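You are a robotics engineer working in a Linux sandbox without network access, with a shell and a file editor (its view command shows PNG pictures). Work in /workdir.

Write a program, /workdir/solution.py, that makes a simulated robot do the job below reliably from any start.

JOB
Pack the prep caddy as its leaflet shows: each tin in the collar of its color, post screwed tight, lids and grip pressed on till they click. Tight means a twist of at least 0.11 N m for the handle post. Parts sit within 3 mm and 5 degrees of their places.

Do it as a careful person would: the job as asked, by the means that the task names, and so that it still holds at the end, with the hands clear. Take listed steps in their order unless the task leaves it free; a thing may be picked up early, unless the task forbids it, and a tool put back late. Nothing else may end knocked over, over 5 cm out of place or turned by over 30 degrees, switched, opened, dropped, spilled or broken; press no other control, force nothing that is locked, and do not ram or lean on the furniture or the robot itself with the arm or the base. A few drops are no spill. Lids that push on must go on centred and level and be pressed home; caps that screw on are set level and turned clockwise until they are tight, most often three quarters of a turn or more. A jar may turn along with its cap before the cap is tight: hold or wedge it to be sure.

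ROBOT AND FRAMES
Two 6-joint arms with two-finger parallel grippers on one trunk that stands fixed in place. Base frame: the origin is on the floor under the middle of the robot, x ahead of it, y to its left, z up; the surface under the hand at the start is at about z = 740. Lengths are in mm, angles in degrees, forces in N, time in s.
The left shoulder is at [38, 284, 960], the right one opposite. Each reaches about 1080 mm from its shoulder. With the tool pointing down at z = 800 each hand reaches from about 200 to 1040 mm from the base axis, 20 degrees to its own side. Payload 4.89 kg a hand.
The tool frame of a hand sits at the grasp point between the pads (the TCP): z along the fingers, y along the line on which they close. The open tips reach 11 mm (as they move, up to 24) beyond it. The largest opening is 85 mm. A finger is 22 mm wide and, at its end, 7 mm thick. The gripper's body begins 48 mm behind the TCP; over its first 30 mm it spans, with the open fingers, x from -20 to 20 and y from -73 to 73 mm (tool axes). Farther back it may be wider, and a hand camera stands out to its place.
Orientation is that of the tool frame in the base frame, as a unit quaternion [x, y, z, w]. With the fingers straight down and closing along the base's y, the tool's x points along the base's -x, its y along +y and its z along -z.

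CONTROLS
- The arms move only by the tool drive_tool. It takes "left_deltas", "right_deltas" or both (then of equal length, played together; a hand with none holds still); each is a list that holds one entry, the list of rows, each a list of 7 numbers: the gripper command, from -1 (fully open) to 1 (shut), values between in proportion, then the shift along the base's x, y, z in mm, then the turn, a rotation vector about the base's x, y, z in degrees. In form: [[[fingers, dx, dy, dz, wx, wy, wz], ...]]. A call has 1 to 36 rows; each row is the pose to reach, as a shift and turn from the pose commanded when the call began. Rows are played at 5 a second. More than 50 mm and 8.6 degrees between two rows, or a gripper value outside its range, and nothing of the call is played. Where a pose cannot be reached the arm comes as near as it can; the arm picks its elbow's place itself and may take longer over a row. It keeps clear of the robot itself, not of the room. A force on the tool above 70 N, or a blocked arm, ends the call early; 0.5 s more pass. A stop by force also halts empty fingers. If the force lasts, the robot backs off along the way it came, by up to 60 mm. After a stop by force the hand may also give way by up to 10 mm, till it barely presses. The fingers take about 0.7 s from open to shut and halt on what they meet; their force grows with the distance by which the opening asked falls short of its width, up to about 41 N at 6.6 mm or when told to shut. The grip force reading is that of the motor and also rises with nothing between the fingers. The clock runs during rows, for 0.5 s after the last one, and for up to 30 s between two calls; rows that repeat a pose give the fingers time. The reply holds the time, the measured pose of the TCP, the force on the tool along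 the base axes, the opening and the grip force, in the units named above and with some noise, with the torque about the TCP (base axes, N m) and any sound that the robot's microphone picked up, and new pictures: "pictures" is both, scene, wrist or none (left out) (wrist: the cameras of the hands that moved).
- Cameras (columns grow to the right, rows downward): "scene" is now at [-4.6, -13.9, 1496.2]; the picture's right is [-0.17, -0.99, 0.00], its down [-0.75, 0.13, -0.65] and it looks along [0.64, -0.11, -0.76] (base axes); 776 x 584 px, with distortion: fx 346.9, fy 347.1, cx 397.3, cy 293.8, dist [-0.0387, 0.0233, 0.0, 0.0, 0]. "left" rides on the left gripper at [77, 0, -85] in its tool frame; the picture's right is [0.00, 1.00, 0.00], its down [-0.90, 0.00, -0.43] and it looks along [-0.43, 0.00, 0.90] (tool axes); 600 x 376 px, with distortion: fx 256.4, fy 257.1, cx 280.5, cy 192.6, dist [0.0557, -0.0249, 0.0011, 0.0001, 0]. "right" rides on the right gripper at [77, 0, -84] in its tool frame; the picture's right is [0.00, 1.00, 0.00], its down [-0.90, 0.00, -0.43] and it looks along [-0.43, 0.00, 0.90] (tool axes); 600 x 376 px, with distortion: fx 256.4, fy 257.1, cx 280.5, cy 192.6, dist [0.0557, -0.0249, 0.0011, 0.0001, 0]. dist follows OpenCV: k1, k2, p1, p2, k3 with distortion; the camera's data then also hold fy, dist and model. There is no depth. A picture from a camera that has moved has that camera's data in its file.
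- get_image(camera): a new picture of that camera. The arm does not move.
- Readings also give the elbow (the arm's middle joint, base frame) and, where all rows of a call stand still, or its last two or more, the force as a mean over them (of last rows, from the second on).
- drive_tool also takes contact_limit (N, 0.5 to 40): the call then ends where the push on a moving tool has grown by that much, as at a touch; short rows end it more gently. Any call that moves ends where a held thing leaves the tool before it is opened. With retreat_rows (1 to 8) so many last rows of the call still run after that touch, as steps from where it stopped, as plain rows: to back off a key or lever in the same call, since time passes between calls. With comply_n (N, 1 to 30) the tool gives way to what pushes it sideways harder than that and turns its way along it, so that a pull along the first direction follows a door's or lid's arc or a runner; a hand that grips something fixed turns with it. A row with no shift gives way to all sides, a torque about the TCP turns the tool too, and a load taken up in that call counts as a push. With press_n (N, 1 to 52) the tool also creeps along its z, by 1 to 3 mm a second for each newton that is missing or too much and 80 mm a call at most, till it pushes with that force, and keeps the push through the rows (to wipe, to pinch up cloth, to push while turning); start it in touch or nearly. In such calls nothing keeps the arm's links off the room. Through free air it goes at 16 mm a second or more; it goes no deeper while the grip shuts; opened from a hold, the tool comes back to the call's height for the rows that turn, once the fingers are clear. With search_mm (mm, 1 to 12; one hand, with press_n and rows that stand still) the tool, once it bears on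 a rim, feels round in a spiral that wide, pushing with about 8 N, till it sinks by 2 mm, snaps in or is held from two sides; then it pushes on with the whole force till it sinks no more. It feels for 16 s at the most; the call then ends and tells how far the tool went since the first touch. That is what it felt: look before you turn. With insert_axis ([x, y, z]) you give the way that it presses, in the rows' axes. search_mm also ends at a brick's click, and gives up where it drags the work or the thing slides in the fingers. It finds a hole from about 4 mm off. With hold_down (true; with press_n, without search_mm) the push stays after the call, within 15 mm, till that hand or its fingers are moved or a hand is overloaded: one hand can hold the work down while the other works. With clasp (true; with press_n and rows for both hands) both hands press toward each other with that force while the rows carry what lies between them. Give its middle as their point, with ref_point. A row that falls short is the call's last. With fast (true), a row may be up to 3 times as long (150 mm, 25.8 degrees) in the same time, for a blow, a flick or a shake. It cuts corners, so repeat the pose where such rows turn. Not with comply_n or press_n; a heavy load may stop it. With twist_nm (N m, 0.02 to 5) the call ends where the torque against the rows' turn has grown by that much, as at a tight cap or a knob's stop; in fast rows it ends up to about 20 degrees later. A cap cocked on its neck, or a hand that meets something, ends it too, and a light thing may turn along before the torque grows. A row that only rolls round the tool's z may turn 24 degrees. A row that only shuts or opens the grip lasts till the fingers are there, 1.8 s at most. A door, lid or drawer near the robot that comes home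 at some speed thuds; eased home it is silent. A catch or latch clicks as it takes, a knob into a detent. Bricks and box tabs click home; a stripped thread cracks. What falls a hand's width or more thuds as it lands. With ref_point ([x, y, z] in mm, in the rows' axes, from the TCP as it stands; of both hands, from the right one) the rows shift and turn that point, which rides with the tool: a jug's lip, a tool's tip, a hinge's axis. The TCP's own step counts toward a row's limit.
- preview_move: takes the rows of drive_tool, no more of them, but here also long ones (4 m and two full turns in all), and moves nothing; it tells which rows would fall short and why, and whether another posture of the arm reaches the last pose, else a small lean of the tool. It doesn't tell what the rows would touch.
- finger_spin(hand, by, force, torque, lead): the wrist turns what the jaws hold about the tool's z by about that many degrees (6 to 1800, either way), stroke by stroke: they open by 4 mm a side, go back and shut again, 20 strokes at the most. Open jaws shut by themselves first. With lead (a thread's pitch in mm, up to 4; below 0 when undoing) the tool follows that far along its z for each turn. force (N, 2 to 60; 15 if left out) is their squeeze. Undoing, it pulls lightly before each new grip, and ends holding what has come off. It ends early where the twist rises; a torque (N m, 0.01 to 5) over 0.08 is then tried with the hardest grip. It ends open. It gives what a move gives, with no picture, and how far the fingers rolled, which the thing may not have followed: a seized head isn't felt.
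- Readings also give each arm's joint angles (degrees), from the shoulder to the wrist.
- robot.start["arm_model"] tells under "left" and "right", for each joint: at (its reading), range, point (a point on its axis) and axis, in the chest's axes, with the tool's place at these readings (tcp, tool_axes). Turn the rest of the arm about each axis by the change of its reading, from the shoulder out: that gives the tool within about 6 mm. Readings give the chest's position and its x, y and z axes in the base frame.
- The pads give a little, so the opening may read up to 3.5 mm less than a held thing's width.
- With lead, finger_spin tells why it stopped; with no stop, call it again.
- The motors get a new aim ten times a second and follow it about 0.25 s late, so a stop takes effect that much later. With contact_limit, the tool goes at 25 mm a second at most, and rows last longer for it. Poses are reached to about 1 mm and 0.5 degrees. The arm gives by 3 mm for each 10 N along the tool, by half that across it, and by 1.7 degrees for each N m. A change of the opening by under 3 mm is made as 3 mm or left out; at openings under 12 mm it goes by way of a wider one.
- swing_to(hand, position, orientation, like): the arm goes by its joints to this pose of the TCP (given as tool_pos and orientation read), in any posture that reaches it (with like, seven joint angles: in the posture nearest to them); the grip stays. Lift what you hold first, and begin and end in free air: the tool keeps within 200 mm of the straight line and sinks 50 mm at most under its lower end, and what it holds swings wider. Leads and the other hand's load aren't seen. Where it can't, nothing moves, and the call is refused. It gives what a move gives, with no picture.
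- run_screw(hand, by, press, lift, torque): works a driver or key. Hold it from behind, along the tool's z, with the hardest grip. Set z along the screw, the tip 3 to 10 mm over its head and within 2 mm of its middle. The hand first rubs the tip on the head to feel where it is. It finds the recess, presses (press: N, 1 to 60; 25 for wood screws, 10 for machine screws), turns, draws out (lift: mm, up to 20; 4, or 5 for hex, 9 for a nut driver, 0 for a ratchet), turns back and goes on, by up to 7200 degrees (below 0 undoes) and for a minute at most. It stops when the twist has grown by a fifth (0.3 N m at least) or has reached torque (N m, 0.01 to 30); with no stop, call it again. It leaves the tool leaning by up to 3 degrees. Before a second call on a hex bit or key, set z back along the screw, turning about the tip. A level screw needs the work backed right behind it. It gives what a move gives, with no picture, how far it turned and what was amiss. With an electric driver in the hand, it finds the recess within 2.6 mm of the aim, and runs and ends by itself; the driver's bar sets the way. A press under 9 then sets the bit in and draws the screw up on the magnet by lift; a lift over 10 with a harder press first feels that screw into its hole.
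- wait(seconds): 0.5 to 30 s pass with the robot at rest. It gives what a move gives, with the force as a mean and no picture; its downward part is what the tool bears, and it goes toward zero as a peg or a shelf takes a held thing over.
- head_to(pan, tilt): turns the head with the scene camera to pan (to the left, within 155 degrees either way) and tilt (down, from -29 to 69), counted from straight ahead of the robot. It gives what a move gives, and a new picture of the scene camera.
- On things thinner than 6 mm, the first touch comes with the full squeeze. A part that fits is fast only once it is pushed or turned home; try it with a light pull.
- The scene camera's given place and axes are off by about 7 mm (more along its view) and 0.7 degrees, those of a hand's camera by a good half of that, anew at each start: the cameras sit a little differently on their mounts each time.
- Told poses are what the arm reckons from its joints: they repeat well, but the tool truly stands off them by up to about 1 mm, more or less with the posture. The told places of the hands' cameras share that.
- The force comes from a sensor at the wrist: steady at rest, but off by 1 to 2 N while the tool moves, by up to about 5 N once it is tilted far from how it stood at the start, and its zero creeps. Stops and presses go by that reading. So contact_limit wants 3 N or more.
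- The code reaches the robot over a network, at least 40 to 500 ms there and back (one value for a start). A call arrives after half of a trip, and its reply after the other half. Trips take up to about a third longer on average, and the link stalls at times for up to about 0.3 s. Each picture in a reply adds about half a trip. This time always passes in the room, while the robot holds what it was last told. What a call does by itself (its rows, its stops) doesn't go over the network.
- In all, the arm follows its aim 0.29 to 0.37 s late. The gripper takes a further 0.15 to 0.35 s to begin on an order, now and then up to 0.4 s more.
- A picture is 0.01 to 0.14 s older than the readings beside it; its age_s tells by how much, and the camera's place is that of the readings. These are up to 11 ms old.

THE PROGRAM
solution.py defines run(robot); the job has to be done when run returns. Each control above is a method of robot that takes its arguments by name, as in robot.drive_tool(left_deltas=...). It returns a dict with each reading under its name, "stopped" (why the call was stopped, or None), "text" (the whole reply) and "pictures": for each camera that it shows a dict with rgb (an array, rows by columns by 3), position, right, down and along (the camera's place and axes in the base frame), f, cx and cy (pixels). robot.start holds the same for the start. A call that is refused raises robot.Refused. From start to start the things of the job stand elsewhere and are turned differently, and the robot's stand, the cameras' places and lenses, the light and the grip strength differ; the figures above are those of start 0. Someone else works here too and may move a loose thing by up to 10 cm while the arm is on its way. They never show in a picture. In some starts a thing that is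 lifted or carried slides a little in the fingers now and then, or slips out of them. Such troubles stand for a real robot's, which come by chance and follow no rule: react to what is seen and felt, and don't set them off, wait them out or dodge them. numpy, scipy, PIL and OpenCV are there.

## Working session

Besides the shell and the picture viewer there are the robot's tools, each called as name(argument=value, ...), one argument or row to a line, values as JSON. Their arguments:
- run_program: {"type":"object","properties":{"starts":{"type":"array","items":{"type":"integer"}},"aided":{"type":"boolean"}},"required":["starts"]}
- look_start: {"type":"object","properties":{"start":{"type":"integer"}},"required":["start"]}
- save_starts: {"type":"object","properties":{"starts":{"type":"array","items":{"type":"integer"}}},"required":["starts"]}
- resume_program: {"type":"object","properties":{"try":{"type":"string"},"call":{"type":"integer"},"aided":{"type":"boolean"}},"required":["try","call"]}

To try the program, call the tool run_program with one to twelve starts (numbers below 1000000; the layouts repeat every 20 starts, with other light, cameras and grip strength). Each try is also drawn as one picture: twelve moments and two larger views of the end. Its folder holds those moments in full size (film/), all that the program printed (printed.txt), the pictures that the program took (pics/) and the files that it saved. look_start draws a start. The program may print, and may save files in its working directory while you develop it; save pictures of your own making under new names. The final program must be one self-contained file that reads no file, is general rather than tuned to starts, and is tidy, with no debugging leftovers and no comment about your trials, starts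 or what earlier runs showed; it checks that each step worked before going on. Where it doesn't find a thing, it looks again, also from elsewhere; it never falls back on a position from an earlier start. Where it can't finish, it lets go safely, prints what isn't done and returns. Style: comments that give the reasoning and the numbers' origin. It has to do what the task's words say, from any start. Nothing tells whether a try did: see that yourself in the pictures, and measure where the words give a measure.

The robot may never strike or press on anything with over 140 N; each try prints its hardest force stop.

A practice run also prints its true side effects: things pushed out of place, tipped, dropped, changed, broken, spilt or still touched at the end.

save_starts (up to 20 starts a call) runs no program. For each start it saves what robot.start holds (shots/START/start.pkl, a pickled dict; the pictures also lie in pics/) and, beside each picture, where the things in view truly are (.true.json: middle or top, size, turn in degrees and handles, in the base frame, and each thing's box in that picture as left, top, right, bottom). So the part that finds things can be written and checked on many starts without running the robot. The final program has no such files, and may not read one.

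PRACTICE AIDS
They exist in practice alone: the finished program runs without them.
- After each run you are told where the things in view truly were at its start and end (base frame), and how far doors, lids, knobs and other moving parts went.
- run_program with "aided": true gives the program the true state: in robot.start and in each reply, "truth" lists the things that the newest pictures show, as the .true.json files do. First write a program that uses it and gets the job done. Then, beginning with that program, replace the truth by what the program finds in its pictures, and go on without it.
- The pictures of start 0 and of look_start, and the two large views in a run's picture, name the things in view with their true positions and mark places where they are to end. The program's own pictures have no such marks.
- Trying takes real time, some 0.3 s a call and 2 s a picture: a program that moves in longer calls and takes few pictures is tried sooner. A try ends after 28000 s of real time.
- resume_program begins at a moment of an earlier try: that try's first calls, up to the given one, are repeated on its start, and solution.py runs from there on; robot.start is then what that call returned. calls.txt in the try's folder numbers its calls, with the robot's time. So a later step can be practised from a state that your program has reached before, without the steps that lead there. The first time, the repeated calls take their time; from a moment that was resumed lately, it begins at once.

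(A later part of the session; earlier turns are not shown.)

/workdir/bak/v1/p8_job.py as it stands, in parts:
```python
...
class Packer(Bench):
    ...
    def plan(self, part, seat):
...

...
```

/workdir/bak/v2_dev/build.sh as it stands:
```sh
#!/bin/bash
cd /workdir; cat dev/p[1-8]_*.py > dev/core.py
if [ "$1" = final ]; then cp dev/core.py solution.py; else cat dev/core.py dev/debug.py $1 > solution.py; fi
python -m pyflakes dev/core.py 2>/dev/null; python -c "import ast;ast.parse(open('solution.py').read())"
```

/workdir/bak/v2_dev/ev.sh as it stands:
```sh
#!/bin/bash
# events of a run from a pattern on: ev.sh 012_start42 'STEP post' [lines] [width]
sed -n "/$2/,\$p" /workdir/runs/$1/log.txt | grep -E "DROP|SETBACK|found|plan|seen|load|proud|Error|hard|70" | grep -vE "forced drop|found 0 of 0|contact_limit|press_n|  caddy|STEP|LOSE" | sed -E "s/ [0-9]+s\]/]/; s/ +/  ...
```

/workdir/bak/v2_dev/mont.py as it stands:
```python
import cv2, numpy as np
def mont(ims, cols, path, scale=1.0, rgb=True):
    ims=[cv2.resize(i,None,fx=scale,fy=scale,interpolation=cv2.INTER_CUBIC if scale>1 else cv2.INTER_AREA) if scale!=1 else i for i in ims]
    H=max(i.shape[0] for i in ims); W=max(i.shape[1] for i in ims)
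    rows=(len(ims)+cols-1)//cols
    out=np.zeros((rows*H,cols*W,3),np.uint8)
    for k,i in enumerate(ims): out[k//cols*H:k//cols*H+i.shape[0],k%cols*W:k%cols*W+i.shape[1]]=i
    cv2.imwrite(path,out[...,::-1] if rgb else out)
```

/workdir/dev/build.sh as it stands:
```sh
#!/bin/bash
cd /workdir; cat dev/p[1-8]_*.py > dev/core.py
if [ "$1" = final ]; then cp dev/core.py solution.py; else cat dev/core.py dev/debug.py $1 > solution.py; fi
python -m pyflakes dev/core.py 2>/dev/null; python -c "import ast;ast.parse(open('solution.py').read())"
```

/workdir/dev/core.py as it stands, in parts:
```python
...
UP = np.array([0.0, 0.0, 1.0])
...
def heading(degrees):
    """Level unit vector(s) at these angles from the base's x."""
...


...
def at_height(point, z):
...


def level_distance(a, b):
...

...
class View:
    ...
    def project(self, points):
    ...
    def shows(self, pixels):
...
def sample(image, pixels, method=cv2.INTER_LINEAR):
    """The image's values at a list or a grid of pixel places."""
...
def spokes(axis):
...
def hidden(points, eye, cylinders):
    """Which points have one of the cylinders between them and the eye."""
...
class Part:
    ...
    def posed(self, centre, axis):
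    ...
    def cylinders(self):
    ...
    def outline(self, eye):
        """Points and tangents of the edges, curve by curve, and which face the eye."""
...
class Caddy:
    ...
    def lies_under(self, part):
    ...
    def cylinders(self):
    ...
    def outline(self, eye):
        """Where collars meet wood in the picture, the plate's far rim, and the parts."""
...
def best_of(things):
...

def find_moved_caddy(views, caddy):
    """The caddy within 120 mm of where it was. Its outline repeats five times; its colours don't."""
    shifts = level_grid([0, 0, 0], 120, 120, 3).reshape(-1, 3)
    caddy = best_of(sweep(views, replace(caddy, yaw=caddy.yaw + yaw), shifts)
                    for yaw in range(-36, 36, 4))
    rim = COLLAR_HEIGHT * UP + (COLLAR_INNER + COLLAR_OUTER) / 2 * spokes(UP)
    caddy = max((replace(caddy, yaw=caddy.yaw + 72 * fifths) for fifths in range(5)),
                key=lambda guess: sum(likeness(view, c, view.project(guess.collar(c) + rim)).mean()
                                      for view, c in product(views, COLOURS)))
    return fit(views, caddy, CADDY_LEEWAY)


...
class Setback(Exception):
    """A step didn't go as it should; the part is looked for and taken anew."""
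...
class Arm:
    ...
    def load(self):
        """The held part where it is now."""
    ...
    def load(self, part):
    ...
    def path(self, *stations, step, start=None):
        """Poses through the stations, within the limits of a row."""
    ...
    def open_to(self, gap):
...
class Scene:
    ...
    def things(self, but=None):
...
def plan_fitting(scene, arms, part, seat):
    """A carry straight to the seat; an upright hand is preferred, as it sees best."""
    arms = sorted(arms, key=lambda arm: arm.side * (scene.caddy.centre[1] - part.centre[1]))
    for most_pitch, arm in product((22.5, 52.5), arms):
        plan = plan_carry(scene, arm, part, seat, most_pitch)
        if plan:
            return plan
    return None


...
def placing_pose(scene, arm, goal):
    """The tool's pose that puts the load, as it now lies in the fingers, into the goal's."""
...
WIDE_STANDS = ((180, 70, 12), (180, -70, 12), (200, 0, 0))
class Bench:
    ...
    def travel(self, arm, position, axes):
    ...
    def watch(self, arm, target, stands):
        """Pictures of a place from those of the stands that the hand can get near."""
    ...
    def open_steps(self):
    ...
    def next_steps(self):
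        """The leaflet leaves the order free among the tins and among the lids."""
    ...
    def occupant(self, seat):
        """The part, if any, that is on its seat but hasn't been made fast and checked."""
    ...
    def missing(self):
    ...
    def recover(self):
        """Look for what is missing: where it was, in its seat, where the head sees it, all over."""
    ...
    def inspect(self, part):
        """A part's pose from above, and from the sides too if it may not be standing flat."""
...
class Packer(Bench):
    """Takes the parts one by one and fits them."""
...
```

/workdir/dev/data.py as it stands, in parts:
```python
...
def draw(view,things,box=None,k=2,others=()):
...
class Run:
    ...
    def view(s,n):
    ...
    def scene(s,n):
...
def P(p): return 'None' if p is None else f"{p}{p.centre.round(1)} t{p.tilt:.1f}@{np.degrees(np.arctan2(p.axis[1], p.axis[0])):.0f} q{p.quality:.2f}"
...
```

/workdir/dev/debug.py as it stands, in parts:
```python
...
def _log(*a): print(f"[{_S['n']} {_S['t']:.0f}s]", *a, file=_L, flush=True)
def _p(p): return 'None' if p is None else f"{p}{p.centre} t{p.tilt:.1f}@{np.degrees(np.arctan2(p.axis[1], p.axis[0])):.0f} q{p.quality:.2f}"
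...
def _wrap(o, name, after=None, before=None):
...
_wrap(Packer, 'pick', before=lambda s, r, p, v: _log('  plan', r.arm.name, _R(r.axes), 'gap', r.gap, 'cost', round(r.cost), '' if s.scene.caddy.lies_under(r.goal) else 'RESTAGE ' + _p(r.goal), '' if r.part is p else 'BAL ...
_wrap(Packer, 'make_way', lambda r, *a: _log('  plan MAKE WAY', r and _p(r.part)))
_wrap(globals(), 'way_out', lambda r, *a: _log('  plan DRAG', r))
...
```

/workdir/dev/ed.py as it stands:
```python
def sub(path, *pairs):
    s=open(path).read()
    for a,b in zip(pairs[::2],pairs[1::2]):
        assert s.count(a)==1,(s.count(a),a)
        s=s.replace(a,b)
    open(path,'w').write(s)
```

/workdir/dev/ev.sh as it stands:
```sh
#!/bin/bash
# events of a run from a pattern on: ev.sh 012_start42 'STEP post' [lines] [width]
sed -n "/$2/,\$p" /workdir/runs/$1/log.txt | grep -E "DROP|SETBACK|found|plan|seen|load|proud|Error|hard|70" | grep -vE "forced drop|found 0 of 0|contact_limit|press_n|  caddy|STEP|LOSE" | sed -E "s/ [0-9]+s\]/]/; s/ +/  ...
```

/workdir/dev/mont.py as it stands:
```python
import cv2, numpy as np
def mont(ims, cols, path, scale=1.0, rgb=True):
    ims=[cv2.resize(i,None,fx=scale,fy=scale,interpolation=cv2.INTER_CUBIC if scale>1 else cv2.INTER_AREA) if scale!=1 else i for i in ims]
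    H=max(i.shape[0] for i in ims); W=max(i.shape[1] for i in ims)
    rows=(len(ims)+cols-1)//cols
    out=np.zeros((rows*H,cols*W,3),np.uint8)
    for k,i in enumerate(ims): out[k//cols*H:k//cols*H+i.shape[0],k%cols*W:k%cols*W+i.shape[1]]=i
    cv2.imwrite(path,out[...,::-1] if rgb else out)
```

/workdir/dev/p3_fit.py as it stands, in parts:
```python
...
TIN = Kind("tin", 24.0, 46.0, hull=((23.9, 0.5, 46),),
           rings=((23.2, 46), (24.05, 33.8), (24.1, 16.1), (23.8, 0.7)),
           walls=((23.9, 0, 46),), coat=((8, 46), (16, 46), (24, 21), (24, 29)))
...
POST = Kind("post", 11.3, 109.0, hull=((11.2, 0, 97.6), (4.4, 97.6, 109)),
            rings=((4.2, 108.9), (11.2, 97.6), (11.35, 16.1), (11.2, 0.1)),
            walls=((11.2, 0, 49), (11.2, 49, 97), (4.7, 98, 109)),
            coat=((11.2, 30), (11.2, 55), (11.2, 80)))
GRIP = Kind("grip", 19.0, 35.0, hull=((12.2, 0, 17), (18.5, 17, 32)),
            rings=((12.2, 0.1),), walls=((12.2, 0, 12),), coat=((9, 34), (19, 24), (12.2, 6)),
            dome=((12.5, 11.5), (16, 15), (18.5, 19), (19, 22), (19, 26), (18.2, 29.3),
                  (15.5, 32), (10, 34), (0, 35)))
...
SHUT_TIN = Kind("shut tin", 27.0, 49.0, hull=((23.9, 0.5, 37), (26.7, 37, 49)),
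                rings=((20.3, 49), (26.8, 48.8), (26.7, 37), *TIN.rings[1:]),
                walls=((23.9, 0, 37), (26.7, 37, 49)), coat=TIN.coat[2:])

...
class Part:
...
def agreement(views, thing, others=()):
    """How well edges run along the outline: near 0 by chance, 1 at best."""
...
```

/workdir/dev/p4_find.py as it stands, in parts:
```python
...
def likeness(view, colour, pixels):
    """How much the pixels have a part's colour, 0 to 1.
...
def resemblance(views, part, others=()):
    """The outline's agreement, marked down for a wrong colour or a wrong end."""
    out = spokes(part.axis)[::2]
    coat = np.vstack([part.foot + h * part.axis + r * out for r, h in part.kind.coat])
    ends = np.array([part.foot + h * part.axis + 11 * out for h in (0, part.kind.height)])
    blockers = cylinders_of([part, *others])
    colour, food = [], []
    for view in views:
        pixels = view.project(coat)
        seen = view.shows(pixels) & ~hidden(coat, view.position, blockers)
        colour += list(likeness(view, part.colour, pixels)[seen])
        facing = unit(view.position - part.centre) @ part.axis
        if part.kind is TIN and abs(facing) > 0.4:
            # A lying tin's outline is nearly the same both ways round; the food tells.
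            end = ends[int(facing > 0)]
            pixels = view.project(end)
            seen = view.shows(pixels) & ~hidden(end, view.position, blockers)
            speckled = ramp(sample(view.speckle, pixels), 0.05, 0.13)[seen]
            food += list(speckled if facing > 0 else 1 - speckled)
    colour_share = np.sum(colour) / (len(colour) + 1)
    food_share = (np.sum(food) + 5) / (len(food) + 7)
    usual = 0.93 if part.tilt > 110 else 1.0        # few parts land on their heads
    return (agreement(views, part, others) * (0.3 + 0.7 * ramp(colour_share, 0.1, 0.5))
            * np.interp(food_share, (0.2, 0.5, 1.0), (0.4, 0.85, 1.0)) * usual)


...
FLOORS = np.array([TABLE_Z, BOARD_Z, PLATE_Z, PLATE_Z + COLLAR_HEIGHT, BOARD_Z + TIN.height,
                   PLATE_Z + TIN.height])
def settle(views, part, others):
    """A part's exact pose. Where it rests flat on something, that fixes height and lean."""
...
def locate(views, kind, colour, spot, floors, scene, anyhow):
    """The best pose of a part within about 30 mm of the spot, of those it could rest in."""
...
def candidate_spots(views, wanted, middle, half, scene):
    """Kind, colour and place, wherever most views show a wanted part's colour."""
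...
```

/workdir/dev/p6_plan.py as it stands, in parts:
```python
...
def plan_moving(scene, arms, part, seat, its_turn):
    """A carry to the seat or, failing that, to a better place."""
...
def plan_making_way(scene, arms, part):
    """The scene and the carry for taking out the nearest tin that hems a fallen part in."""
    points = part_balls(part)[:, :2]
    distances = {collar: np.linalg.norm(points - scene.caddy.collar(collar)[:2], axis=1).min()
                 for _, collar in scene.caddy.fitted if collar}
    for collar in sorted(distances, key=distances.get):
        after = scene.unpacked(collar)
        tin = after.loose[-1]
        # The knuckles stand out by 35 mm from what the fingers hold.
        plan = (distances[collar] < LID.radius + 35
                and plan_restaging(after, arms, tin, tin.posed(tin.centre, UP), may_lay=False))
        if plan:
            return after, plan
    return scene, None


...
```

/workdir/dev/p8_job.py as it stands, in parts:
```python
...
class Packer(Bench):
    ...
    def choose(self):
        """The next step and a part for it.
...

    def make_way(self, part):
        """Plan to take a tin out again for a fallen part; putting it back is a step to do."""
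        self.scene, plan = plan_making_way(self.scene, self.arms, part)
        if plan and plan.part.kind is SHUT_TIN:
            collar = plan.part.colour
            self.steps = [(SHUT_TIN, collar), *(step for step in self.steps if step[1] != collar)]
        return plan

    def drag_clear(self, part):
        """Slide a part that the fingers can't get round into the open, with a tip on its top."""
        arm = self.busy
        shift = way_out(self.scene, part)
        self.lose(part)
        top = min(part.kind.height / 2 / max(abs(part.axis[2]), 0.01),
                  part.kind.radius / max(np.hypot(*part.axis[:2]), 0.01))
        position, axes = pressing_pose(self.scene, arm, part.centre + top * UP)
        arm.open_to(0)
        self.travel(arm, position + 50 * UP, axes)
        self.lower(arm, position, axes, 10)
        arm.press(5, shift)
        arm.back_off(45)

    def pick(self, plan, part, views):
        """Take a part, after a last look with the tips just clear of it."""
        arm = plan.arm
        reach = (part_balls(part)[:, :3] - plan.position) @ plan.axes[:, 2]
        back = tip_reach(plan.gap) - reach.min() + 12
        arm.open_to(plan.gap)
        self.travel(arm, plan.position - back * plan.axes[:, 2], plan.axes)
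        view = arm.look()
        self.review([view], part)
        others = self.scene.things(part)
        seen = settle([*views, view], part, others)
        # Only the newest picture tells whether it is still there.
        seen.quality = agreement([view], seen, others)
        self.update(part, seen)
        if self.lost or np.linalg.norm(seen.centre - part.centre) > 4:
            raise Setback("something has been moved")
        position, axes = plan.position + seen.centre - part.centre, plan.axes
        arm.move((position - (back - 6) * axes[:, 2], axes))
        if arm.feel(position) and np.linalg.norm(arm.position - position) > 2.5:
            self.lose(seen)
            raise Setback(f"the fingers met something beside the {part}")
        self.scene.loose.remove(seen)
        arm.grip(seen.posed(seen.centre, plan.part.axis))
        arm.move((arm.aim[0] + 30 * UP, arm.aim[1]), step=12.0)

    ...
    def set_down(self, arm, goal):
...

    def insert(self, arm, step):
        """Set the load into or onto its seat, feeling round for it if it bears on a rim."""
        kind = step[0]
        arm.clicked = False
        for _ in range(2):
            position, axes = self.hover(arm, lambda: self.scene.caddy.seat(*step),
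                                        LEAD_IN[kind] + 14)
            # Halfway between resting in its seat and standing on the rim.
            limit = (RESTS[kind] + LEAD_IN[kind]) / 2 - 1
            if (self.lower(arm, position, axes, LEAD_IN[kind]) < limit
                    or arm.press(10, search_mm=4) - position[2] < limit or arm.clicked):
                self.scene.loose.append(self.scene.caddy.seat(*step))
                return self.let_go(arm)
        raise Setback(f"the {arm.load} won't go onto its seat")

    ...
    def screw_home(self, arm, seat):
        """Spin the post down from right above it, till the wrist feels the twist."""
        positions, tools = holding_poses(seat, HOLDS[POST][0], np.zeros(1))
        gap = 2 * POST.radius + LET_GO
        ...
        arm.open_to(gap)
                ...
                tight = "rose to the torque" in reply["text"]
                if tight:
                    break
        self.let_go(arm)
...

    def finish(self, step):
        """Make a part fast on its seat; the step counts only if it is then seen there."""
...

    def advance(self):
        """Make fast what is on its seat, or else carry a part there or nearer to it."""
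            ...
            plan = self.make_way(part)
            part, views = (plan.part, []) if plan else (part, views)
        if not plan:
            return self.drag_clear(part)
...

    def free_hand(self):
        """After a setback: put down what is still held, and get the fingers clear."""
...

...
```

```bash
cd /workdir; dev/ev.sh 015_start56 'found' 200 125 | grep -vE "seen|found 0|proud" | head -60; grep -c leant runs/015*/log.txt; grep END runs/015*/log.txt
```

```text
[10] found 1 of 1 in 3 post[787.1 7. 779.2] t90.0@108 q0.41
[16] plan right lean11 yaw-75 gap 44.6 cost 105 RESTAGE post[ 710.1 -185.7 763.2] t90.0@180 q0.53 
[25] load post[ 710. -186.1 788. ] t89.2@-180 q0.82 slid [-0.4 -0.4 -0.2] 1.0 gap 22.8
[36] plan right lean45 yaw0 gap 44.6 cost 28 
[45] load post[773.5 55. 850.6] t0.4@82 q0.66 slid [-0.5 0.1 -0.1] 0.3 gap 22.8
[66] plan right lean0 yaw-45 gap 60.0 cost 4 
[74] DROP grip [772.5 54.9 939. ]
[82] found 1 of 1 in 3 grip[799. -27.9 785.5] t180.0@-88 q0.54
[88] plan right lean52 yaw105 gap 60.0 cost 105 RESTAGE grip[ 750.1 -165.7 771. ] t90.0@-120 q0.52 
[96] DROP grip [ 754.1 -159.3 846.5]
[104] found 1 of 1 in 3 grip[ 721.8 -135.5 768.7] t74.4@-150 q0.66
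[110] plan right lean51 yaw-150 gap 60.0 cost 31 
[118] DROP grip [747. -18.4 937.3]
[126] found 1 of 1 in 3 grip[ 824. -101.7 769.5] t0.0@-54 q0.68
[132] plan right lean0 yaw-15 gap 60.0 cost 3 
[140] DROP grip [778.7 34.9 938.6]
[148] found 1 of 1 in 3 grip[ 699.4 -130. 769.2] t71.7@144 q0.67
[154] plan right lean50 yaw-36 gap 60.0 cost 28 
[163] load grip[773.3 53.7 908.4] t0.2@-107 q0.69 slid [-1.2 -0.1 -0. ] 0.1 gap 37.6
0
[176 1539s] END cpu 236 pics 49
```

```bash
cd /workdir && cat > dev/xwell.py <<'E'

# forced drops over the middle of the caddy, to exercise making way
_rng = np.random.default_rng(); _D = {'tin': 1, 'lid': 1, 'post': 2, 'grip': 1}; _insert = Packer.insert
def _drop_insert(s, arm, step):
    k = step[0].name; c = s.scene.caddy
    if _D.get(k) and (k != 'tin' or len(c.fitted) == 4) and (k != 'lid' or _rng.random() < 0.5):
        _D[k] -= 1
        d = heading(c.yaw + 36 + 72 * _rng.integers(2)) * 33 if k == 'grip' else heading(_rng.uniform(0, 360)) * _rng.uniform(8, 24)
        goal = arm.load.posed(at_height(c.centre + d, (882 if k == 'grip' else 826) + step[0].height / 2), UP)
        s.travel(arm, *placing_pose(s.scene, arm, goal))
        arm.open_to(arm.gap + 8); _log('DROP', k, arm.position)
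        raise Setback('forced drop')
    return _insert(s, arm, step)
Packer.insert = _drop_insert
_print = print
def print(*a, **k):
    if not str(a[0]).startswith('Setback'): _print(*a, **k)
E
dev/build.sh dev/xwell.py
```

```text
(no output)
```

run_program(
  starts=[53,55,58,46],
  aided=true,
)

```text
start 53: the program ran to its end; ended at 5081 s after 1677 calls; force stops 0; side effects: none; picture: runs/016_start53/film.png
truly, at the start (base frame, mm): tin of diced onion middle [581.0, 373.0, 775.0], turned 92.0 degrees; tin of diced poblano middle [711.0, 181.0, 775.0], turned 156.0 degrees; tin of diced chile middle [652.0, 265.0, 775.0], turned -114.0 degrees; tin of white beans middle [736.0, 334.0, 775.0], turned -62.0 degrees; tin of minced garlic middle [575.0, 164.0, 775.0], turned -157.0 degrees; window lid middle [513.0, -153.0, 758.0], turned -4.0 degrees; window lid middle [519.0, -242.0, 758.0], turned -81.0 degrees; window lid middle [629.0, -326.0, 758.0], turned -121.0 degrees; window lid middle [505.0, -335.0, 758.0], turned 178.0 degrees; window lid middle [752.0, -328.0, 758.0], turned -49.0 degrees; handle post middle [708.0, -155.0, 806.0], turned -90.0 degrees; ball grip middle [632.0, -155.0, 769.0], turned 104.0 degrees; prep caddy middle [623.0, 5.0, 767.0], turned -90.0 degrees; bamboo prep board middle [623.0, 5.0, 752.0], turned -90.0 degrees; caddy leaflet middle [868.0, 5.0, 873.0], turned -90.0 degrees
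truly, at the end (base frame, mm): tin of diced onion middle [558.0, 6.0, 791.0], turned 153.0 degrees; tin of diced poblano middle [603.0, -58.0, 791.0], turned 154.0 degrees; tin of diced chile middle [678.0, -34.0, 791.0], turned -114.0 degrees; tin of white beans middle [678.0, 44.0, 791.0], turned -63.0 degrees; tin of minced garlic middle [604.0, 69.0, 791.0], turned -159.0 degrees; window lid middle [678.0, 44.0, 811.0], turned -4.0 degrees; window lid middle [604.0, 69.0, 811.0], turned -79.0 degrees; window lid middle [558.0, 6.0, 811.0], turned -175.0 degrees; window lid middle [678.0, -34.0, 811.0], turned 178.0 degrees; window lid middle [603.0, -58.0, 811.0], turned -50.0 degrees; handle post middle [624.0, 5.0, 823.0], turned 11.0 degrees; ball grip middle [633.0, -25.0, 789.0], turned 121.0 degrees
Not done: the grip.

start 55: the program ran to its end; ended at 6536 s after 2020 calls; force stops 0; side effects: none; picture: runs/016_start55/film.png
truly, at the start (base frame, mm): tin of diced onion middle [592.0, 355.0, 775.0], turned -131.0 degrees; tin of diced poblano middle [814.0, 190.0, 775.0], turned -40.0 degrees; tin of diced chile middle [679.0, 315.0, 775.0], turned 158.0 degrees; tin of white beans middle [823.0, 328.0, 775.0], turned 75.0 degrees; tin of minced garlic middle [714.0, 228.0, 775.0], turned -3.0 degrees; window lid middle [580.0, -156.0, 757.0], turned -93.0 degrees; window lid middle [622.0, -237.0, 758.0], turned 104.0 degrees; window lid middle [627.0, -332.0, 758.0], turned -177.0 degrees; window lid middle [715.0, -288.0, 758.0], turned 10.0 degrees; window lid middle [796.0, -359.0, 758.0], turned 85.0 degrees; handle post middle [808.0, -155.0, 806.0], turned -90.0 degrees; ball grip middle [748.0, -173.0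, 769.0], turned 3.0 degrees; prep caddy middle [723.0, 5.0, 767.0], turned -90.0 degrees; bamboo prep board middle [723.0, 5.0, 752.0], turned -90.0 degrees
truly, at the end (base frame, mm): tin of diced onion middle [658.0, 5.0, 791.0], turned -132.0 degrees; tin of diced poblano middle [703.0, -59.0, 791.0], turned 73.0 degrees; tin of diced chile middle [777.0, -33.0, 791.0], turned 158.0 degrees; tin of white beans middle [777.0, 44.0, 791.0], turned 76.0 degrees; tin of minced garlic middle [702.0, 68.0, 791.0], turned -5.0 degrees; window lid middle [702.0, 68.0, 811.0], turned -97.0 degrees; window lid middle [777.0, 44.0, 811.0], turned 104.0 degrees; window lid middle [703.0, -59.0, 811.0], turned -179.0 degrees; window lid middle [658.0, 5.0, 811.0], turned 31.0 degrees; window lid middle [777.0, -33.0, 811.0], turned 85.0 degrees; handle post middle [724.0, 5.0, 823.0], turned -67.0 degrees; ball grip middle [699.0, -14.0, 787.0], turned -80.0 degrees
Not done: the grip.

start 58: the program ran to its end; ended at 2964 s after 1027 calls; force stops 0; side effects: none; picture: runs/016_start58/film.png
truly, at the start (base frame, mm): tin of diced onion middle [641.0, 292.0, 775.0], turned -48.0 degrees; tin of diced poblano middle [864.0, 167.0, 775.0], turned -94.0 degrees; tin of diced chile middle [773.0, 195.0, 775.0], turned -90.0 degrees; tin of white beans middle [931.0, 294.0, 770.0], turned -31.0 degrees; tin of minced garlic middle [703.0, 125.0, 775.0], turned -90.0 degrees; window lid middle [671.0, -250.0, 758.0], turned 29.0 degrees; window lid middle [671.0, -353.0, 758.0], turned -5.0 degrees; window lid middle [773.0, -280.0, 758.0], turned -90.0 degrees; window lid middle [768.0, -370.0, 758.0], turned -90.0 degrees; window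 lid middle [882.0, -360.0, 758.0], turned -109.0 degrees; handle post middle [858.0, -205.0, 806.0], turned -90.0 degrees; ball grip middle [863.0, -270.0, 769.0], turned -90.0 degrees; prep caddy middle [773.0, -45.0, 767.0], turned -90.0 degrees; bamboo prep board middle [773.0, -45.0, 752.0], turned -90.0 degrees
truly, at the end (base frame, mm): tin of diced onion middle [707.0, -44.0, 791.0], turned -44.0 degrees; tin of diced poblano middle [752.0, -268.0, 775.0], turned -174.0 degrees; tin of diced chile middle [827.0, -83.0, 791.0], turned -91.0 degrees; tin of white beans middle [828.0, -6.0, 791.0], turned 6.0 degrees; tin of minced garlic middle [753.0, 19.0, 791.0], turned -90.0 degrees; window lid middle [707.0, -44.0, 811.0], turned 32.0 degrees; window lid middle [752.0, -268.0, 795.0], turned -80.0 degrees; window lid middle [828.0, -6.0, 811.0], turned -89.0 degrees; window lid middle [753.0, 19.0, 811.0], turned -90.0 degrees; window lid middle [827.0, -83.0, 811.0], turned 162.0 degrees; handle post middle [773.0, -45.0, 823.0], turned -159.0 degrees; ball grip middle [586.0, -142.0, 757.0], turned -104.0 degrees
Not done: the shut tin of the green collar.

start 46: the program ran to its end; ended at 2706 s after 900 calls; force stops 0; side effects: none; picture: runs/016_start46/film.png
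truly, at the start (base frame, mm): tin of diced onion middle [516.0, 216.0, 770.0], turned -35.0 degrees; tin of diced poblano middle [776.0, 142.0, 775.0], turned -93.0 degrees; tin of diced chile middle [673.0, 195.0, 775.0], turned -90.0 degrees; tin of white beans middle [775.0, 307.0, 775.0], turned -77.0 degrees; tin of minced garlic middle [603.0, 125.0, 775.0], turned -90.0 degrees; window lid middle [588.0, -215.0, 758.0], turned -90.0 degrees; window lid middle [527.0, -325.0, 756.0], turned 113.0 degrees; window lid middle [673.0, -280.0, 758.0], turned -90.0 degrees; window lid middle [650.0, -397.0, 758.0], turned -137.0 degrees; window lid middle [734.0, -401.0, 758.0], turned -170.0 degrees; handle post middle [758.0, -205.0, 806.0], turned -90.0 degrees; ball grip middle [735.0, -254.0, 769.0], turned -174.0 degrees; prep caddy middle [673.0, -45.0, 767.0], turned -90.0 degrees; bamboo prep board middle [673.0, -45.0, 752.0], turned -90.0 degrees; caddy leaflet middle [930.0, -28.0, 873.0], turned -89.0 degrees
truly, at the end (base frame, mm): tin of diced onion middle [607.0, -45.0, 791.0], turned 13.0 degrees; tin of diced poblano middle [632.0, -266.0, 775.0], turned -165.0 degrees; tin of diced chile middle [726.0, -84.0, 791.0], turned -90.0 degrees; tin of white beans middle [727.0, -6.0, 791.0], turned -77.0 degrees; tin of minced garlic middle [652.0, 17.0, 791.0], turned -73.0 degrees; window lid middle [607.0, -45.0, 811.0], turned -90.0 degrees; window lid middle [727.0, -6.0, 811.0], turned 116.0 degrees; window lid middle [652.0, 17.0, 811.0], turned -88.0 degrees; window lid middle [632.0, -266.0, 795.0], turned -155.0 degrees; window lid middle [726.0, -84.0, 811.0], turned -170.0 degrees; handle post middle [673.0, -45.0, 823.0], turned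 -139.0 degrees; ball grip middle [474.0, -150.0, 759.0], turned 58.0 degrees
Not done: the shut tin of the green collar.
```

```bash
cd /workdir; for s in 53 55 58 46; do echo == $s; grep -E "DROP|SETBACK|MAKE WAY|DRAG|BALL|leant" runs/016_start$s/log.txt | grep -v "forced drop" | sed -E "s/ [0-9]+s\]/]/; s/ +/ /g; s/\['.*//; s/\[ ?[0-9.]+ [-0-9. ]+\].*//" | head -24 | tr '\n' ';'; echo; done
```

```text
== 53
[110] SETBACK it slipped out of the fingers ;[146] DROP tin ;[186] DROP lid ;[200] plan MAKE WAY purple tin;[384] DROP post ;[408] DROP post ;[445] SETBACK the post didn't go home ;[499] DROP grip ;[556] SETBACK a grip is nowhere to be seen ;[620] SETBACK a grip is nowhere to be seen ;[682] SETBACK a grip is nowhere to be seen ;[750] SETBACK a grip is nowhere to be seen ;[812] SETBACK a grip is nowhere to be seen ;[874] SETBACK a grip is nowhere to be seen ;[937] SETBACK a grip is nowhere to be seen ;[998] SETBACK a grip is nowhere to be seen ;[1059] SETBACK a grip is nowhere to be seen ;[1120] SETBACK a grip is nowhere to be seen ;[1183] SETBACK a grip is nowhere to be seen ;[1246] SETBACK a grip is nowhere to be seen ;[1309] SETBACK a grip is nowhere to be seen ;[1370] SETBACK a grip is nowhere to be seen ;[1431] SETBACK a grip is nowhere to be seen ;[1492] SETBACK a grip is nowhere to be seen ;
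== 55
[59] SETBACK the green tin is no longer where it was ;[124] SETBACK it slipped out of the fingers ;[159] DROP tin ;[173] plan MAKE WAY purple tin;[238] DROP lid ;[253] plan MAKE WAY yellow tin;[260] SETBACK it slipped out of the fingers ;[277] SETBACK something has been moved ;[292] plan MAKE WAY yellow tin;[295] SETBACK something has been moved ;[310] plan MAKE WAY yellow tin;[497] DROP post ;[521] DROP post ;[578] DROP grip ;[647] SETBACK a grip is nowhere to be seen ;[725] SETBACK a grip is nowhere to be seen ;[797] SETBACK a grip is nowhere to be seen ;[875] SETBACK a grip is nowhere to be seen ;[947] SETBACK a grip is nowhere to be seen ;[1025] SETBACK a grip is nowhere to be seen ;[1096] SETBACK a grip is nowhere to be seen ;[1165] SETBACK a grip is nowhere to be seen ;[1242] SETBACK a grip is nowhere to be seen ;[1319] SETBACK a grip is nowhere to be seen ;
== 58
[79] SETBACK it slipped out of the fingers ;[150] DROP tin ;[242] DROP lid ;[258] plan MAKE WAY white tin;[278] plan MAKE WAY red tin;[298] plan MAKE WAY yellow tin;[302] SETBACK something has been moved ;[337] SETBACK the fingers met something beside the lid ;[351] plan MAKE WAY yellow tin;[518] DROP post ;[541] SETBACK it slipped out of the fingers ;[565] DROP post ;[613] DROP grip ;[671] SETBACK a grip is nowhere to be seen ;[734] SETBACK a grip is nowhere to be seen ;[760] plan MAKE WAY green tin;[779] plan right lean8 yaw-0 gap 60.0 cost 63 RESTAGE grip;[796] SETBACK the green tin is no longer where it was ;[812] SETBACK the green tin is no longer where it was ;[828] SETBACK the green tin is no longer where it was ;[844] SETBACK the green tin is no longer where it was ;[860] SETBACK the green tin is no longer where it was ;[875] SETBACK the green tin is no longer where it was ;[890] SETBACK the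 green tin is no longer where it was ;
== 46
[132] DROP tin ;[198] DROP lid ;[212] plan MAKE WAY green tin;[231] plan MAKE WAY red tin;[411] DROP post ;[436] DROP post ;[485] DROP grip ;[546] SETBACK a grip is nowhere to be seen ;[614] SETBACK a grip is nowhere to be seen ;[635] plan MAKE WAY green tin;[654] plan right lean8 yaw-0 gap 60.0 cost 51 RESTAGE grip;[669] SETBACK the green tin is no longer where it was ;[685] SETBACK the green tin is no longer where it was ;[701] SETBACK the green tin is no longer where it was ;[717] SETBACK the green tin is no longer where it was ;[733] SETBACK the green tin is no longer where it was ;[748] SETBACK the green tin is no longer where it was ;[763] SETBACK the green tin is no longer where it was ;[778] SETBACK the green tin is no longer where it was ;[793] SETBACK the green tin is no longer where it was ;[808] SETBACK the green tin is no longer where it was ;[823] SETBACK the green tin is no longer where it was ;[838] SETBACK the green tin is no longer where it was ;[853] SETBACK the green tin is no longer where it was ;
```

```bash
cd /workdir && f(){ awk -v a=$2 -v b=$3 '{n=substr($1,2)+0} n>=a&&n<=b' runs/016_start$1/log.txt | grep -v "found 0 of 0" | sed -E "s/ [0-9]+s\]/]/; s/ +/ /g" | cut -c1-${4:-130}; echo; }; f 46 663 685; f 53 424 462 260 | grep -vE "caddy|STEP"; f 55 292 296; f 58 298 303
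```

```text
[663] load grip[ 469.5 -145.7 781.7] t0.1@-82 q0.27 slid [1.5 0.3 0.4] 0.1 gap 41.6
[665] r {'contact_limit': 5.0} [470.6, -146.0, 782.1] F [1.3, 0.3, -0.3] gap 41.6 TOUCH 
[665] proud 0.2
[667] STEP shut tin green green tin[ 631.3 -266. 776.5] t0.0@0 q0.00
[669] seen green tin[ 633. -266. 775.4] t3.0@166 q0.17 d [ 1.7 -0. -1.1]
[669] LOSE green tin[ 631.3 -266. 776.5] t0.0@0 q0.00
[669] SETBACK the green tin is no longer where it was ['attempt', 'advance', 'inspect', 'update']
[677] found 1 of 1 in 3 green tin[ 631.4 -265.8 776.5] t0.0@32 q0.29
[683] found 1 of 1 in 3 green tin[ 631.4 -265.7 776.5] t0.0@64 q0.59
[683] STEP shut tin green green tin[ 631.4 -265.7 776.5] t0.0@64 q0.59
[685] seen green tin[ 631.4 -265.6 776.5] t0.0@-8 q0.15 d [0.1 0.1 0. ]
[685] LOSE green tin[ 631.4 -265.7 776.5] t0.0@64 q0.59
[685] SETBACK the green tin is no longer where it was ['attempt', 'advance', 'inspect', 'update']

[424] r {'contact_limit': 5.0} [609.4, -7.8, 855.4] F [0.4, 0.0, 0.4] gap 45.1 
[428] load post[620.2 3.4 818.3] t11.8@6 q0.57 slid [ 3.4 -0.8 32.4] 11.7 gap 22.9
[430] load post[624.6 3.9 850.8] t0.8@91 q0.65 slid [ 0.5 -0.2 -0. ] 0.4 gap 22.9
[432] r {'contact_limit': 5.0} [615.5, 3.7, 896.0] F [0.0, 1.1, 0.7] gap 22.9 TOUCH 
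[432] proud 8.7
[433] r {'press_n': 10, 'search_mm': 4} [618.6, 6.5, 893.1] F [-1.1, 0.4, 7.1] gap 23.3 the right tool went since the first touch: [3.3, 2.9, -2.6]
[439] r {'contact_limit': 5.0} [624.8, 4.1, 859.5] F [-0.4, -0.1, 0.2] gap 33.3 
[440] r {'hand': 'right', 'by': 1440, 'force': 30, 'torque': 0.18, 'lead': 1.25} [624.8, 4.1, 859.5] F [-0.3, -0.2, 0.1] gap 0.0 fingers rolled: 0.0 | strokes: 0 | stopped: the jaws are shut, and hold nothing
[441] r {'hand': 'right', 'by': 1440, 'force': 30, 'torque': 0.18, 'lead': 1.25} [624.8, 4.1, 859.5] F [-0.5, 0.0, 0.4] gap 0.0 fingers rolled: 0.0 | strokes: 0 | stopped: the jaws are shut, and hold nothing
[442] r {'hand': 'right', 'by': 1440, 'force': 30, 'torque': 0.18, 'lead': 1.25} [624.8, 4.1, 859.5] F [-0.4, 0.1, 0.3] gap 0.0 fingers rolled: 0.0 | strokes: 0 | stopped: the jaws are shut, and hold nothing
[443] r {'hand': 'right', 'by': 1440, 'force': 30, 'torque': 0.18, 'lead': 1.25} [624.8, 4.1, 859.5] F [-0.8, 0.2, 0.1] gap 0.0 fingers rolled: 0.0 | strokes: 0 | stopped: the jaws are shut, and hold nothing
[445] SETBACK the post didn't go home ['pack', 'attempt', 'advance', 'finish']
[454] found 1 of 1 in 3 post[594.4 6.6 824. ] t33.7@175 q0.62
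[462] seen post[593.3 7.3 823.8] t33.9@176 q0.57 d [-1.1 0.7 -0.2]
[462] plan left lean34 yaw-4 gap 44.6 cost 18 

[292] seen lid[724.3 35.1 793.4] t63.7@-62 q0.57 d [ 0.5 -0.7 -0.2]
[292] plan MAKE WAY yellow tin[701.5 67.9 791. ] t0.0@0 q0.00
[292] plan left lean0 yaw-38 gap 70.0 cost 32 RESTAGE yellow tin[661.3 223. 775. ] t0.0@0 q0.00 
[295] LOSE lid[724.3 35.1 793.4] t63.7@-62 q0.57
[295] seen yellow tin[699.7 69.6 792.9] t4.5@-19 q0.64 d [-1.8 1.7 1.9]
[295] SETBACK something has been moved ['pack', 'attempt', 'advance', 'pick']

[298] seen lid[782. -43.5 777.4] t8.3@8 q0.57 d [1. 1.2 0.4]
[298] plan MAKE WAY yellow tin[752.6 18.1 791. ] t0.0@0 q0.00
[298] plan left lean0 yaw7 gap 70.0 cost 29 RESTAGE yellow tin[571.6 52.6 763. ] t0.0@0 q0.00 
[302] seen yellow tin[748.6 17. 791.5] t8.3@16 q0.61 d [-4. -1.2 0.5]
[302] SETBACK something has been moved ['pack', 'attempt', 'advance', 'pick']
```

```bash
cd /workdir && python - <<'E'
import sys; sys.path.insert(0,'dev')
from ed import sub
sub('dev/p4_find.py','''        colour += list(likeness(view, part.colour, pixels)[seen])
''','''        shades = (part.colour, "glass") if part.kind is SHUT_TIN else (part.colour,)
        colour += list(np.max([likeness(view, shade, pixels) for shade in shades], axis=0)[seen])
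''')
sub('dev/p3_fit.py','coat=TIN.coat[2:])','coat=((7, 49), *TIN.coat[2:]))')
sub('dev/p8_job.py','''        if self.lost or np.linalg.norm(seen.centre - part.centre) > 4:
''','''        shift = seen.centre - plan.part.centre
        if self.lost or np.linalg.norm(shift) > 4:
''','plan.position + seen.centre - part.centre, plan.axes','plan.position + shift, plan.axes',
'''            part, views = (plan.part, []) if plan else (part, views)
''','''            if plan:
                part, views = self.inspect(plan.part)
''','''                if tight:
''','''                if tight or arm.gap < POST.radius:
''')
E
dev/build.sh; cat > /tmp/g.py <<'E'
import sys; sys.path.insert(0,'dev')
from data import *
ims=[]
for s,n0 in ((53,499),(55,578),(58,613),(46,485)):
    r=Run(f'016_start{s}'); ns=[n for n in r.V if n>n0][:4]; sc=r.scene(ns[0]); V=[r.view(n) for n in ns]
    t=[t for n in ns for t in r.V[n]['truth'] if 'grip' in t['name']][-1]; c=np.array(t['centre'])
    g=locate(V[:3],GRIP,'brown',c+[8,5,0],FLOORS[1:],sc,True)
    print(s,ns,c,t['tilt'],P(g),g and round(agreement(V[:3],g,sc.things()),2),[ (x[2]-c).round() for x in candidate_spots(V[:3],[(GRIP,'brown')],c,(200,200),sc)])
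    ims+=[draw(v,[g if g and np.linalg.norm(g.centre-c)<8 else Part(GRIP,'brown',c,UP)],box=45,k=2,others=sc.things()) for v in V]
mont(ims,8,'/tmp/a.png')
E
python /tmp/g.py
```

```text
53 [503, 505, 507, 509] [633. -25. 789.] 62 grip[635.6 -27.5 799. ] t90.0@-131 q0.07 0.07 [array([ 20.,  20., -17.]), array([ 4.,  0., 21.]), array([ 28.,  96., -17.])]
55 [582, 584, 586, 588] [699. -14. 787.] 101 grip[697.5  -9.  789.3] t111.0@-18 q0.21 0.24 [array([-36.,  68.,  23.]), array([ 60.,  16., -15.]), array([-80.,  16., -15.])]
58 [617, 619, 621, 623] [748. -65. 789.] 47 grip[747.3 -65.4 787. ] t90.0@-32 q0.20 0.22 [array([ 0.,  4., 21.]), array([-36.,  72.,  21.]), array([ 60.,  16., -17.])]
46 [489, 491, 493, 495] [649. -66. 787.] 101 grip[643.7 -86.1 831.5] t0.0@-115 q0.13 0.23 [array([-36.,  68.,  23.]), array([-80.,  20., -15.]), array([-4.,  4., 23.])]
```

View /tmp/a.png

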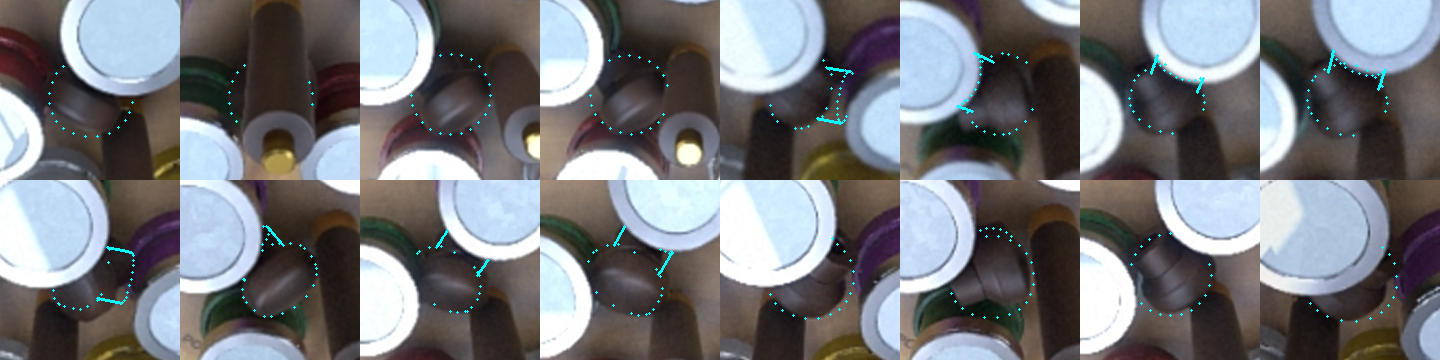

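```bash
cd /workdir && python - <<'E'
import sys; sys.path.insert(0,'dev')
from ed import sub
sub('dev/p4_find.py','''def find_moved_caddy(views, caddy):''','''def hidden_grip(views, caddy):
    """The grip in one of the five hollows between post and tins, too dark there for an outline."""
    guesses = []
    for way in heading(caddy.yaw + 36.0 + 72.0 * np.arange(5)):
        centre = caddy.centre + (POST.radius + GRIP.radius + 1) * way + GRIP.radius * UP
        points = centre + 8 * (spokes(UP) + UP)
        brown = [share for view in views for share in likeness(view, "brown", view.project(points))[
            view.shows(view.project(points)) & ~hidden(points, view.position, caddy.cylinders())]]
        guesses.append(Part(GRIP, "brown", centre, UP, sum(brown) / (len(brown) + 10)))
    if DEBUG: print([round(float(g.quality), 2) for g in guesses])
    return best_of(guesses)


def find_moved_caddy(views, caddy):''')
E
dev/build.sh; cat > /tmp/g.py <<'E'
import sys; sys.path.insert(0,'dev')
import core; core.DEBUG=1
from data import *
for s,n0 in ((53,499),(55,578),(58,613),(46,485),(53,556),(55,647),(58,671),(46,546)):
    r=Run(f'016_start{s}'); ns=[n for n in r.V if n>n0][:3]; sc=r.scene(ns[0]); V=[r.view(n) for n in ns]
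    t=[t for n in ns for t in r.V[n]['truth'] if 'grip' in t['name']][-1]; c=np.array(t['centre'])
    print('    ',s,(hidden_grip(V,sc.caddy).centre-c).round())
r=Run('015_start56')
for n0 in (74,118,140):
    ns=[n for n in r.V if n>n0][:3]; hidden_grip([r.view(n) for n in ns],r.scene(ns[0]).caddy)
E
python /tmp/g.py
```

```text
[0.63, 0.78, 0.54, 0.67, 0.28]
     53 [ 1.  1. -2.]
[0.65, 0.68, 0.35, 0.78, 0.73]
     55 [33. 49. -0.]
[0.85, 0.76, 0.34, 0.77, 0.72]
     58 [-0.  3. -2.]
[0.78, 0.68, 0.29, 0.7, 0.59]
     46 [-0.  3. -0.]
[0.0, 0.0, 0.0, 0.0, 0.0]
     53 [-34.  12.  -2.]
[0.0, 0.0, 0.0, 0.0, 0.0]
     55 [-2.  1. -0.]
[0.0, 0.0, 0.0, 0.0, 0.0]
     58 [-0.  3. -2.]
[0.23, 0.0, 0.0, 0.56, 0.0]
     46 [34. 51. -0.]
[0.6, 0.72, 0.37, 0.7, 0.29]
[0.66, 0.77, 0.48, 0.76, 0.33]
[0.58, 0.66, 0.43, 0.7, 0.24]
```

```bash
cd /workdir && cat > /tmp/g.py <<'E'
import sys; sys.path.insert(0,'dev')
from data import *
def tones(V,caddy,c=None):
    o=[]
    for way in heading(caddy.yaw + 36.0 + 72.0 * np.arange(5)):
        centre = caddy.centre + 31.3 * way + 19 * UP; pts=centre + 8 * (spokes(UP) + UP)
        T=np.vstack([(sample(v.tones,v.project(pts))-v.neutral)[v.shows(v.project(pts)) & ~hidden(pts, v.position, caddy.cylinders())] for v in V])
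        m=np.median(T,0); o.append(('*' if c is not None and level_distance(c,centre)<12 else ' ')+f'{m[0]:.2f},{m[2]:.2f}')
    print(' '.join(o))
for s,n0 in ((53,499),(55,578),(58,613),(46,485)):
    r=Run(f'016_start{s}'); ns=[n for n in r.V if n>n0][:3]; sc=r.scene(ns[0]); V=[r.view(n) for n in ns]
    t=[t for n in ns for t in r.V[n]['truth'] if 'grip' in t['name']][-1]; tones(V,sc.caddy,np.array(t['centre']))
r=Run('015_start56')
for n0 in (74,118,140):
    ns=[n for n in r.V if n>n0][:3]; tones([r.view(n) for n in ns],r.scene(ns[0]).caddy)
E
python /tmp/g.py
```

```text
 -0.29,-0.12 *-0.37,0.08  -0.29,0.00  -0.26,-0.06  -0.23,-0.11
*-0.35,0.11  -0.28,0.02  -0.26,0.04  -0.28,0.01  -0.24,-0.10
*-0.41,0.07  -0.31,0.02  -0.28,0.02  -0.31,0.01  -0.26,-0.09
*-0.37,0.09  -0.34,0.03  -0.24,0.05  -0.26,0.01  -0.24,-0.12
 -0.26,-0.07  -0.26,-0.01  -0.28,-0.01  -0.25,-0.03  -0.18,-0.09
 -0.22,-0.04  -0.28,0.00  -0.20,0.04  -0.25,-0.02  -0.19,-0.12
 -0.24,-0.09  -0.25,-0.05  -0.25,0.02  -0.25,-0.04  -0.20,-0.10
```

```bash
cd /workdir && python - <<'E'
import sys; sys.path.insert(0,'dev')
from ed import sub
s=open('dev/p4_find.py').read(); a=s.index('def hidden_grip'); b=s.index('def find_moved_caddy')
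open('dev/p4_find.py','w').write(s[:a]+'''def hidden_grip(views, caddy):
    """The grip, roughly, if it is in a hollow between post and tins, too dark for an outline."""
    hollows = (caddy.centre + GRIP.radius * UP
               + (POST.radius + GRIP.radius + 1) * heading(caddy.yaw + 36.0 + 72.0 * np.arange(5)))
    murk = []
    for hollow in hollows:
        points, tones = hollow + 8 * (spokes(UP) + UP), [np.zeros(3)]
        for view in views:
            pixels = view.project(points)
            seen = view.shows(pixels) & ~hidden(points, view.position, caddy.cylinders())
            tones += list(sample(view.tones, pixels)[seen] - view.neutral)
        light, _, blue = np.median(tones, axis=0)
        murk.append(blue - light)
    # The grip is darker and bluer than the shaded plate by 0.16; shadows differ by 0.07.
    if max(murk) < np.median(murk) + 0.11:
        return None
    return Part(GRIP, "brown", hollows[np.argmax(murk)], UP)


'''+s[b:])
s=open('dev/p8_job.py').read(); a=s.index('    def make_way'); b=s.index('    def drag_clear')
s=s[:a]+s[b:]
s=s.replace('''    def insert(self, arm, step):''','''    def make_way(self, part):
        """Take a tin out again for a part that has fallen among them. True if one could be."""
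        self.scene, plan = plan_making_way(self.scene, self.arms, part)
        if not plan:
            return False
        if plan.part.kind is SHUT_TIN:
            collar = plan.part.colour
            self.steps = [(SHUT_TIN, collar), *(step for step in self.steps if step[1] != collar)]
        self.pick(plan, *self.inspect(plan.part))
        self.set_down(plan.arm, plan.goal)
        return True

    def insert(self, arm, step):''')
a=s.index('    def advance'); b=s.index('    def free_hand')
s=s[:a]+'''    def carry(self, step, part):
        """Bring a part onto its seat, or else a step nearer to that."""
        part, views = self.inspect(part)
        seat = self.scene.caddy.seat(*step)
        plan = plan_moving(self.scene, self.arms, part, seat, step in self.next_steps())
        if plan:
            self.pick(plan, part, views)
            if plan.goal is seat:
                self.insert(plan.arm, step)
            else:
                self.set_down(plan.arm, plan.goal)
        elif not self.make_way(part):
            self.drag_clear(part)

    def advance(self):
        """One turn of work: find what is lost, make fast what is on its seat, or carry a part."""
        if self.lost:
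            self.recover()
            if self.missing() and self.open_steps() == [(GRIP, None)]:
                caddy = self.scene.caddy
                grip = hidden_grip(self.watch(self.busy, caddy.centre, WIDE_STANDS), caddy)
                if grip:
                    self.scene.loose.append(grip)
                    self.make_way(grip)
        waiting = [step for step in self.next_steps()
                   if self.occupant(self.scene.caddy.seat(*step))]
        if waiting:
            self.finish(waiting[0])
        else:
            self.carry(*self.choose())

'''+s[b:]
open('dev/p8_job.py','w').write(s)
sub('dev/p6_plan.py','''for _, collar in scene.caddy.fitted if collar}''','''for _, collar in scene.caddy.fitted if collar and scene.caddy.lies_under(part)}''')
sub('dev/debug.py',"_wrap(Packer, 'make_way', lambda r, *a: _log('  plan MAKE WAY', r and _p(r.part)))","_wrap(globals(), 'plan_making_way', lambda r, *a: _log('  plan MAKE WAY', r[1] and _p(r[1].part)))\n_wrap(globals(), 'hidden_grip', lambda r, *a: _log('found hidden', _p(r)))")
E
dev/build.sh; cat > /tmp/g.py <<'E'
import sys; sys.path.insert(0,'dev')
from data import *
for s,n0 in ((53,499),(55,578),(58,613),(46,485)):
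    r=Run(f'016_start{s}'); ns=[n for n in r.V if n>n0][:3]; print(P(hidden_grip([r.view(n) for n in ns],r.scene(ns[0]).caddy)))
for n in (669,685):
    sc=r.scene(n); p=[p for p in sc.loose if p.kind is SHUT_TIN][0]; print(P(settle([r.view(n)],p,sc.things(p))))
E
python /tmp/g.py; f(){ awk -v a=$2 -v b=$3 '{n=substr($1,2)+0} n>=a&&n<=b' runs/016_start$1/log.txt | grep -v "found 0 of 0" | sed -E "s/ [0-9]+s\]/]/; s/ +/ /g" | cut -c1-${4:-130}; echo; };  f 46 635 660 | grep -E "seen|load"; f 58 760 792 | grep -E "seen|load"; f 58 330 338
```

```text
grip[633.6 -24.5 787. ] t0.0@0 q0.00
grip[697.4 -13.3 787. ] t0.0@0 q0.00
grip[747.9 -62.5 787. ] t0.0@0 q0.00
grip[648.5 -63.  787. ] t0.0@0 q0.00
green tin[ 633.  -266.   775.4] t3.0@166 q0.56
green tin[ 631.4 -265.6  776.5] t0.0@-8 q0.50
[635] seen grip[647.8 -65.8 786.7] t98.5@39 q0.37 d [-0.1 -0.1 0.1]
[638] seen green tin[ 652. -107.9 792.5] t0.0@27 q0.73 d [-1.5 -0.5 0. ]
[644] load green tin[ 631.1 -266.4 801.9] t0.4@143 q0.73 slid [ 0.2 -0.6 -0.3] 0.4 gap 53.2
[654] seen grip[648.1 -66. 786.5] t98.8@37 q0.44 d [ 0.2 -0.2 -0.3]
[657] seen grip[647.9 -66.1 786.6] t99.6@37 q0.46 d [-0.2 -0.2 0.1]
[760] seen grip[748.1 -64.4 788.8] t45.8@-11 q0.40 d [-0.1 -0.1 -0.2]
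[763] seen green tin[ 753.6 -107.3 792.5] t0.0@-100 q0.72 d [ 0.6 -0.5 0. ]
[769] load green tin[ 751.7 -267.7 802.1] t0.1@141 q0.71 slid [ 0.1 -0.2 -0.3] 0.1 gap 53.6
[779] seen grip[748.2 -64.8 788.7] t48.0@-10 q0.45 d [ 0.1 -0.5 -0.2]
[782] seen grip[748.2 -64.9 788.8] t48.3@-10 q0.40 d [ 0. -0. 0.1]
[788] load grip[ 562.8 -147.6 785.2] t0.2@-173 q0.29 slid [ 8.1 -0. -4.3] 0.2 gap 36.8
[790] load grip[ 571.4 -147.6 782.1] t0.2@-171 q0.28 slid [ 0.3 -0.1 -0. ] 0.1 gap 36.8
[332] seen lid[780.7 -44.6 777.6] t8.5@9 q0.60 d [-1.3 -1.1 0.2]
[332] plan left lean39 yaw-89 gap 76.0 cost 97 RESTAGE lid[551.6 -7.4 746. ] t0.0@0 q0.60 
[335] seen lid[780.7 -44.7 777.6] t8.5@11 q0.60 d [ 0. -0.1 0.1]
[337] l {'contact_limit': 5.0} [784.5, -34.1, 805.3] F [-4.1, -2.6, -1.3] gap 76.4 TOUCH 
[337] LOSE lid[780.7 -44.7 777.6] t8.5@11 q0.60
[337] SETBACK the fingers met something beside the lid ['pack', 'attempt', 'advance', 'pick']
```

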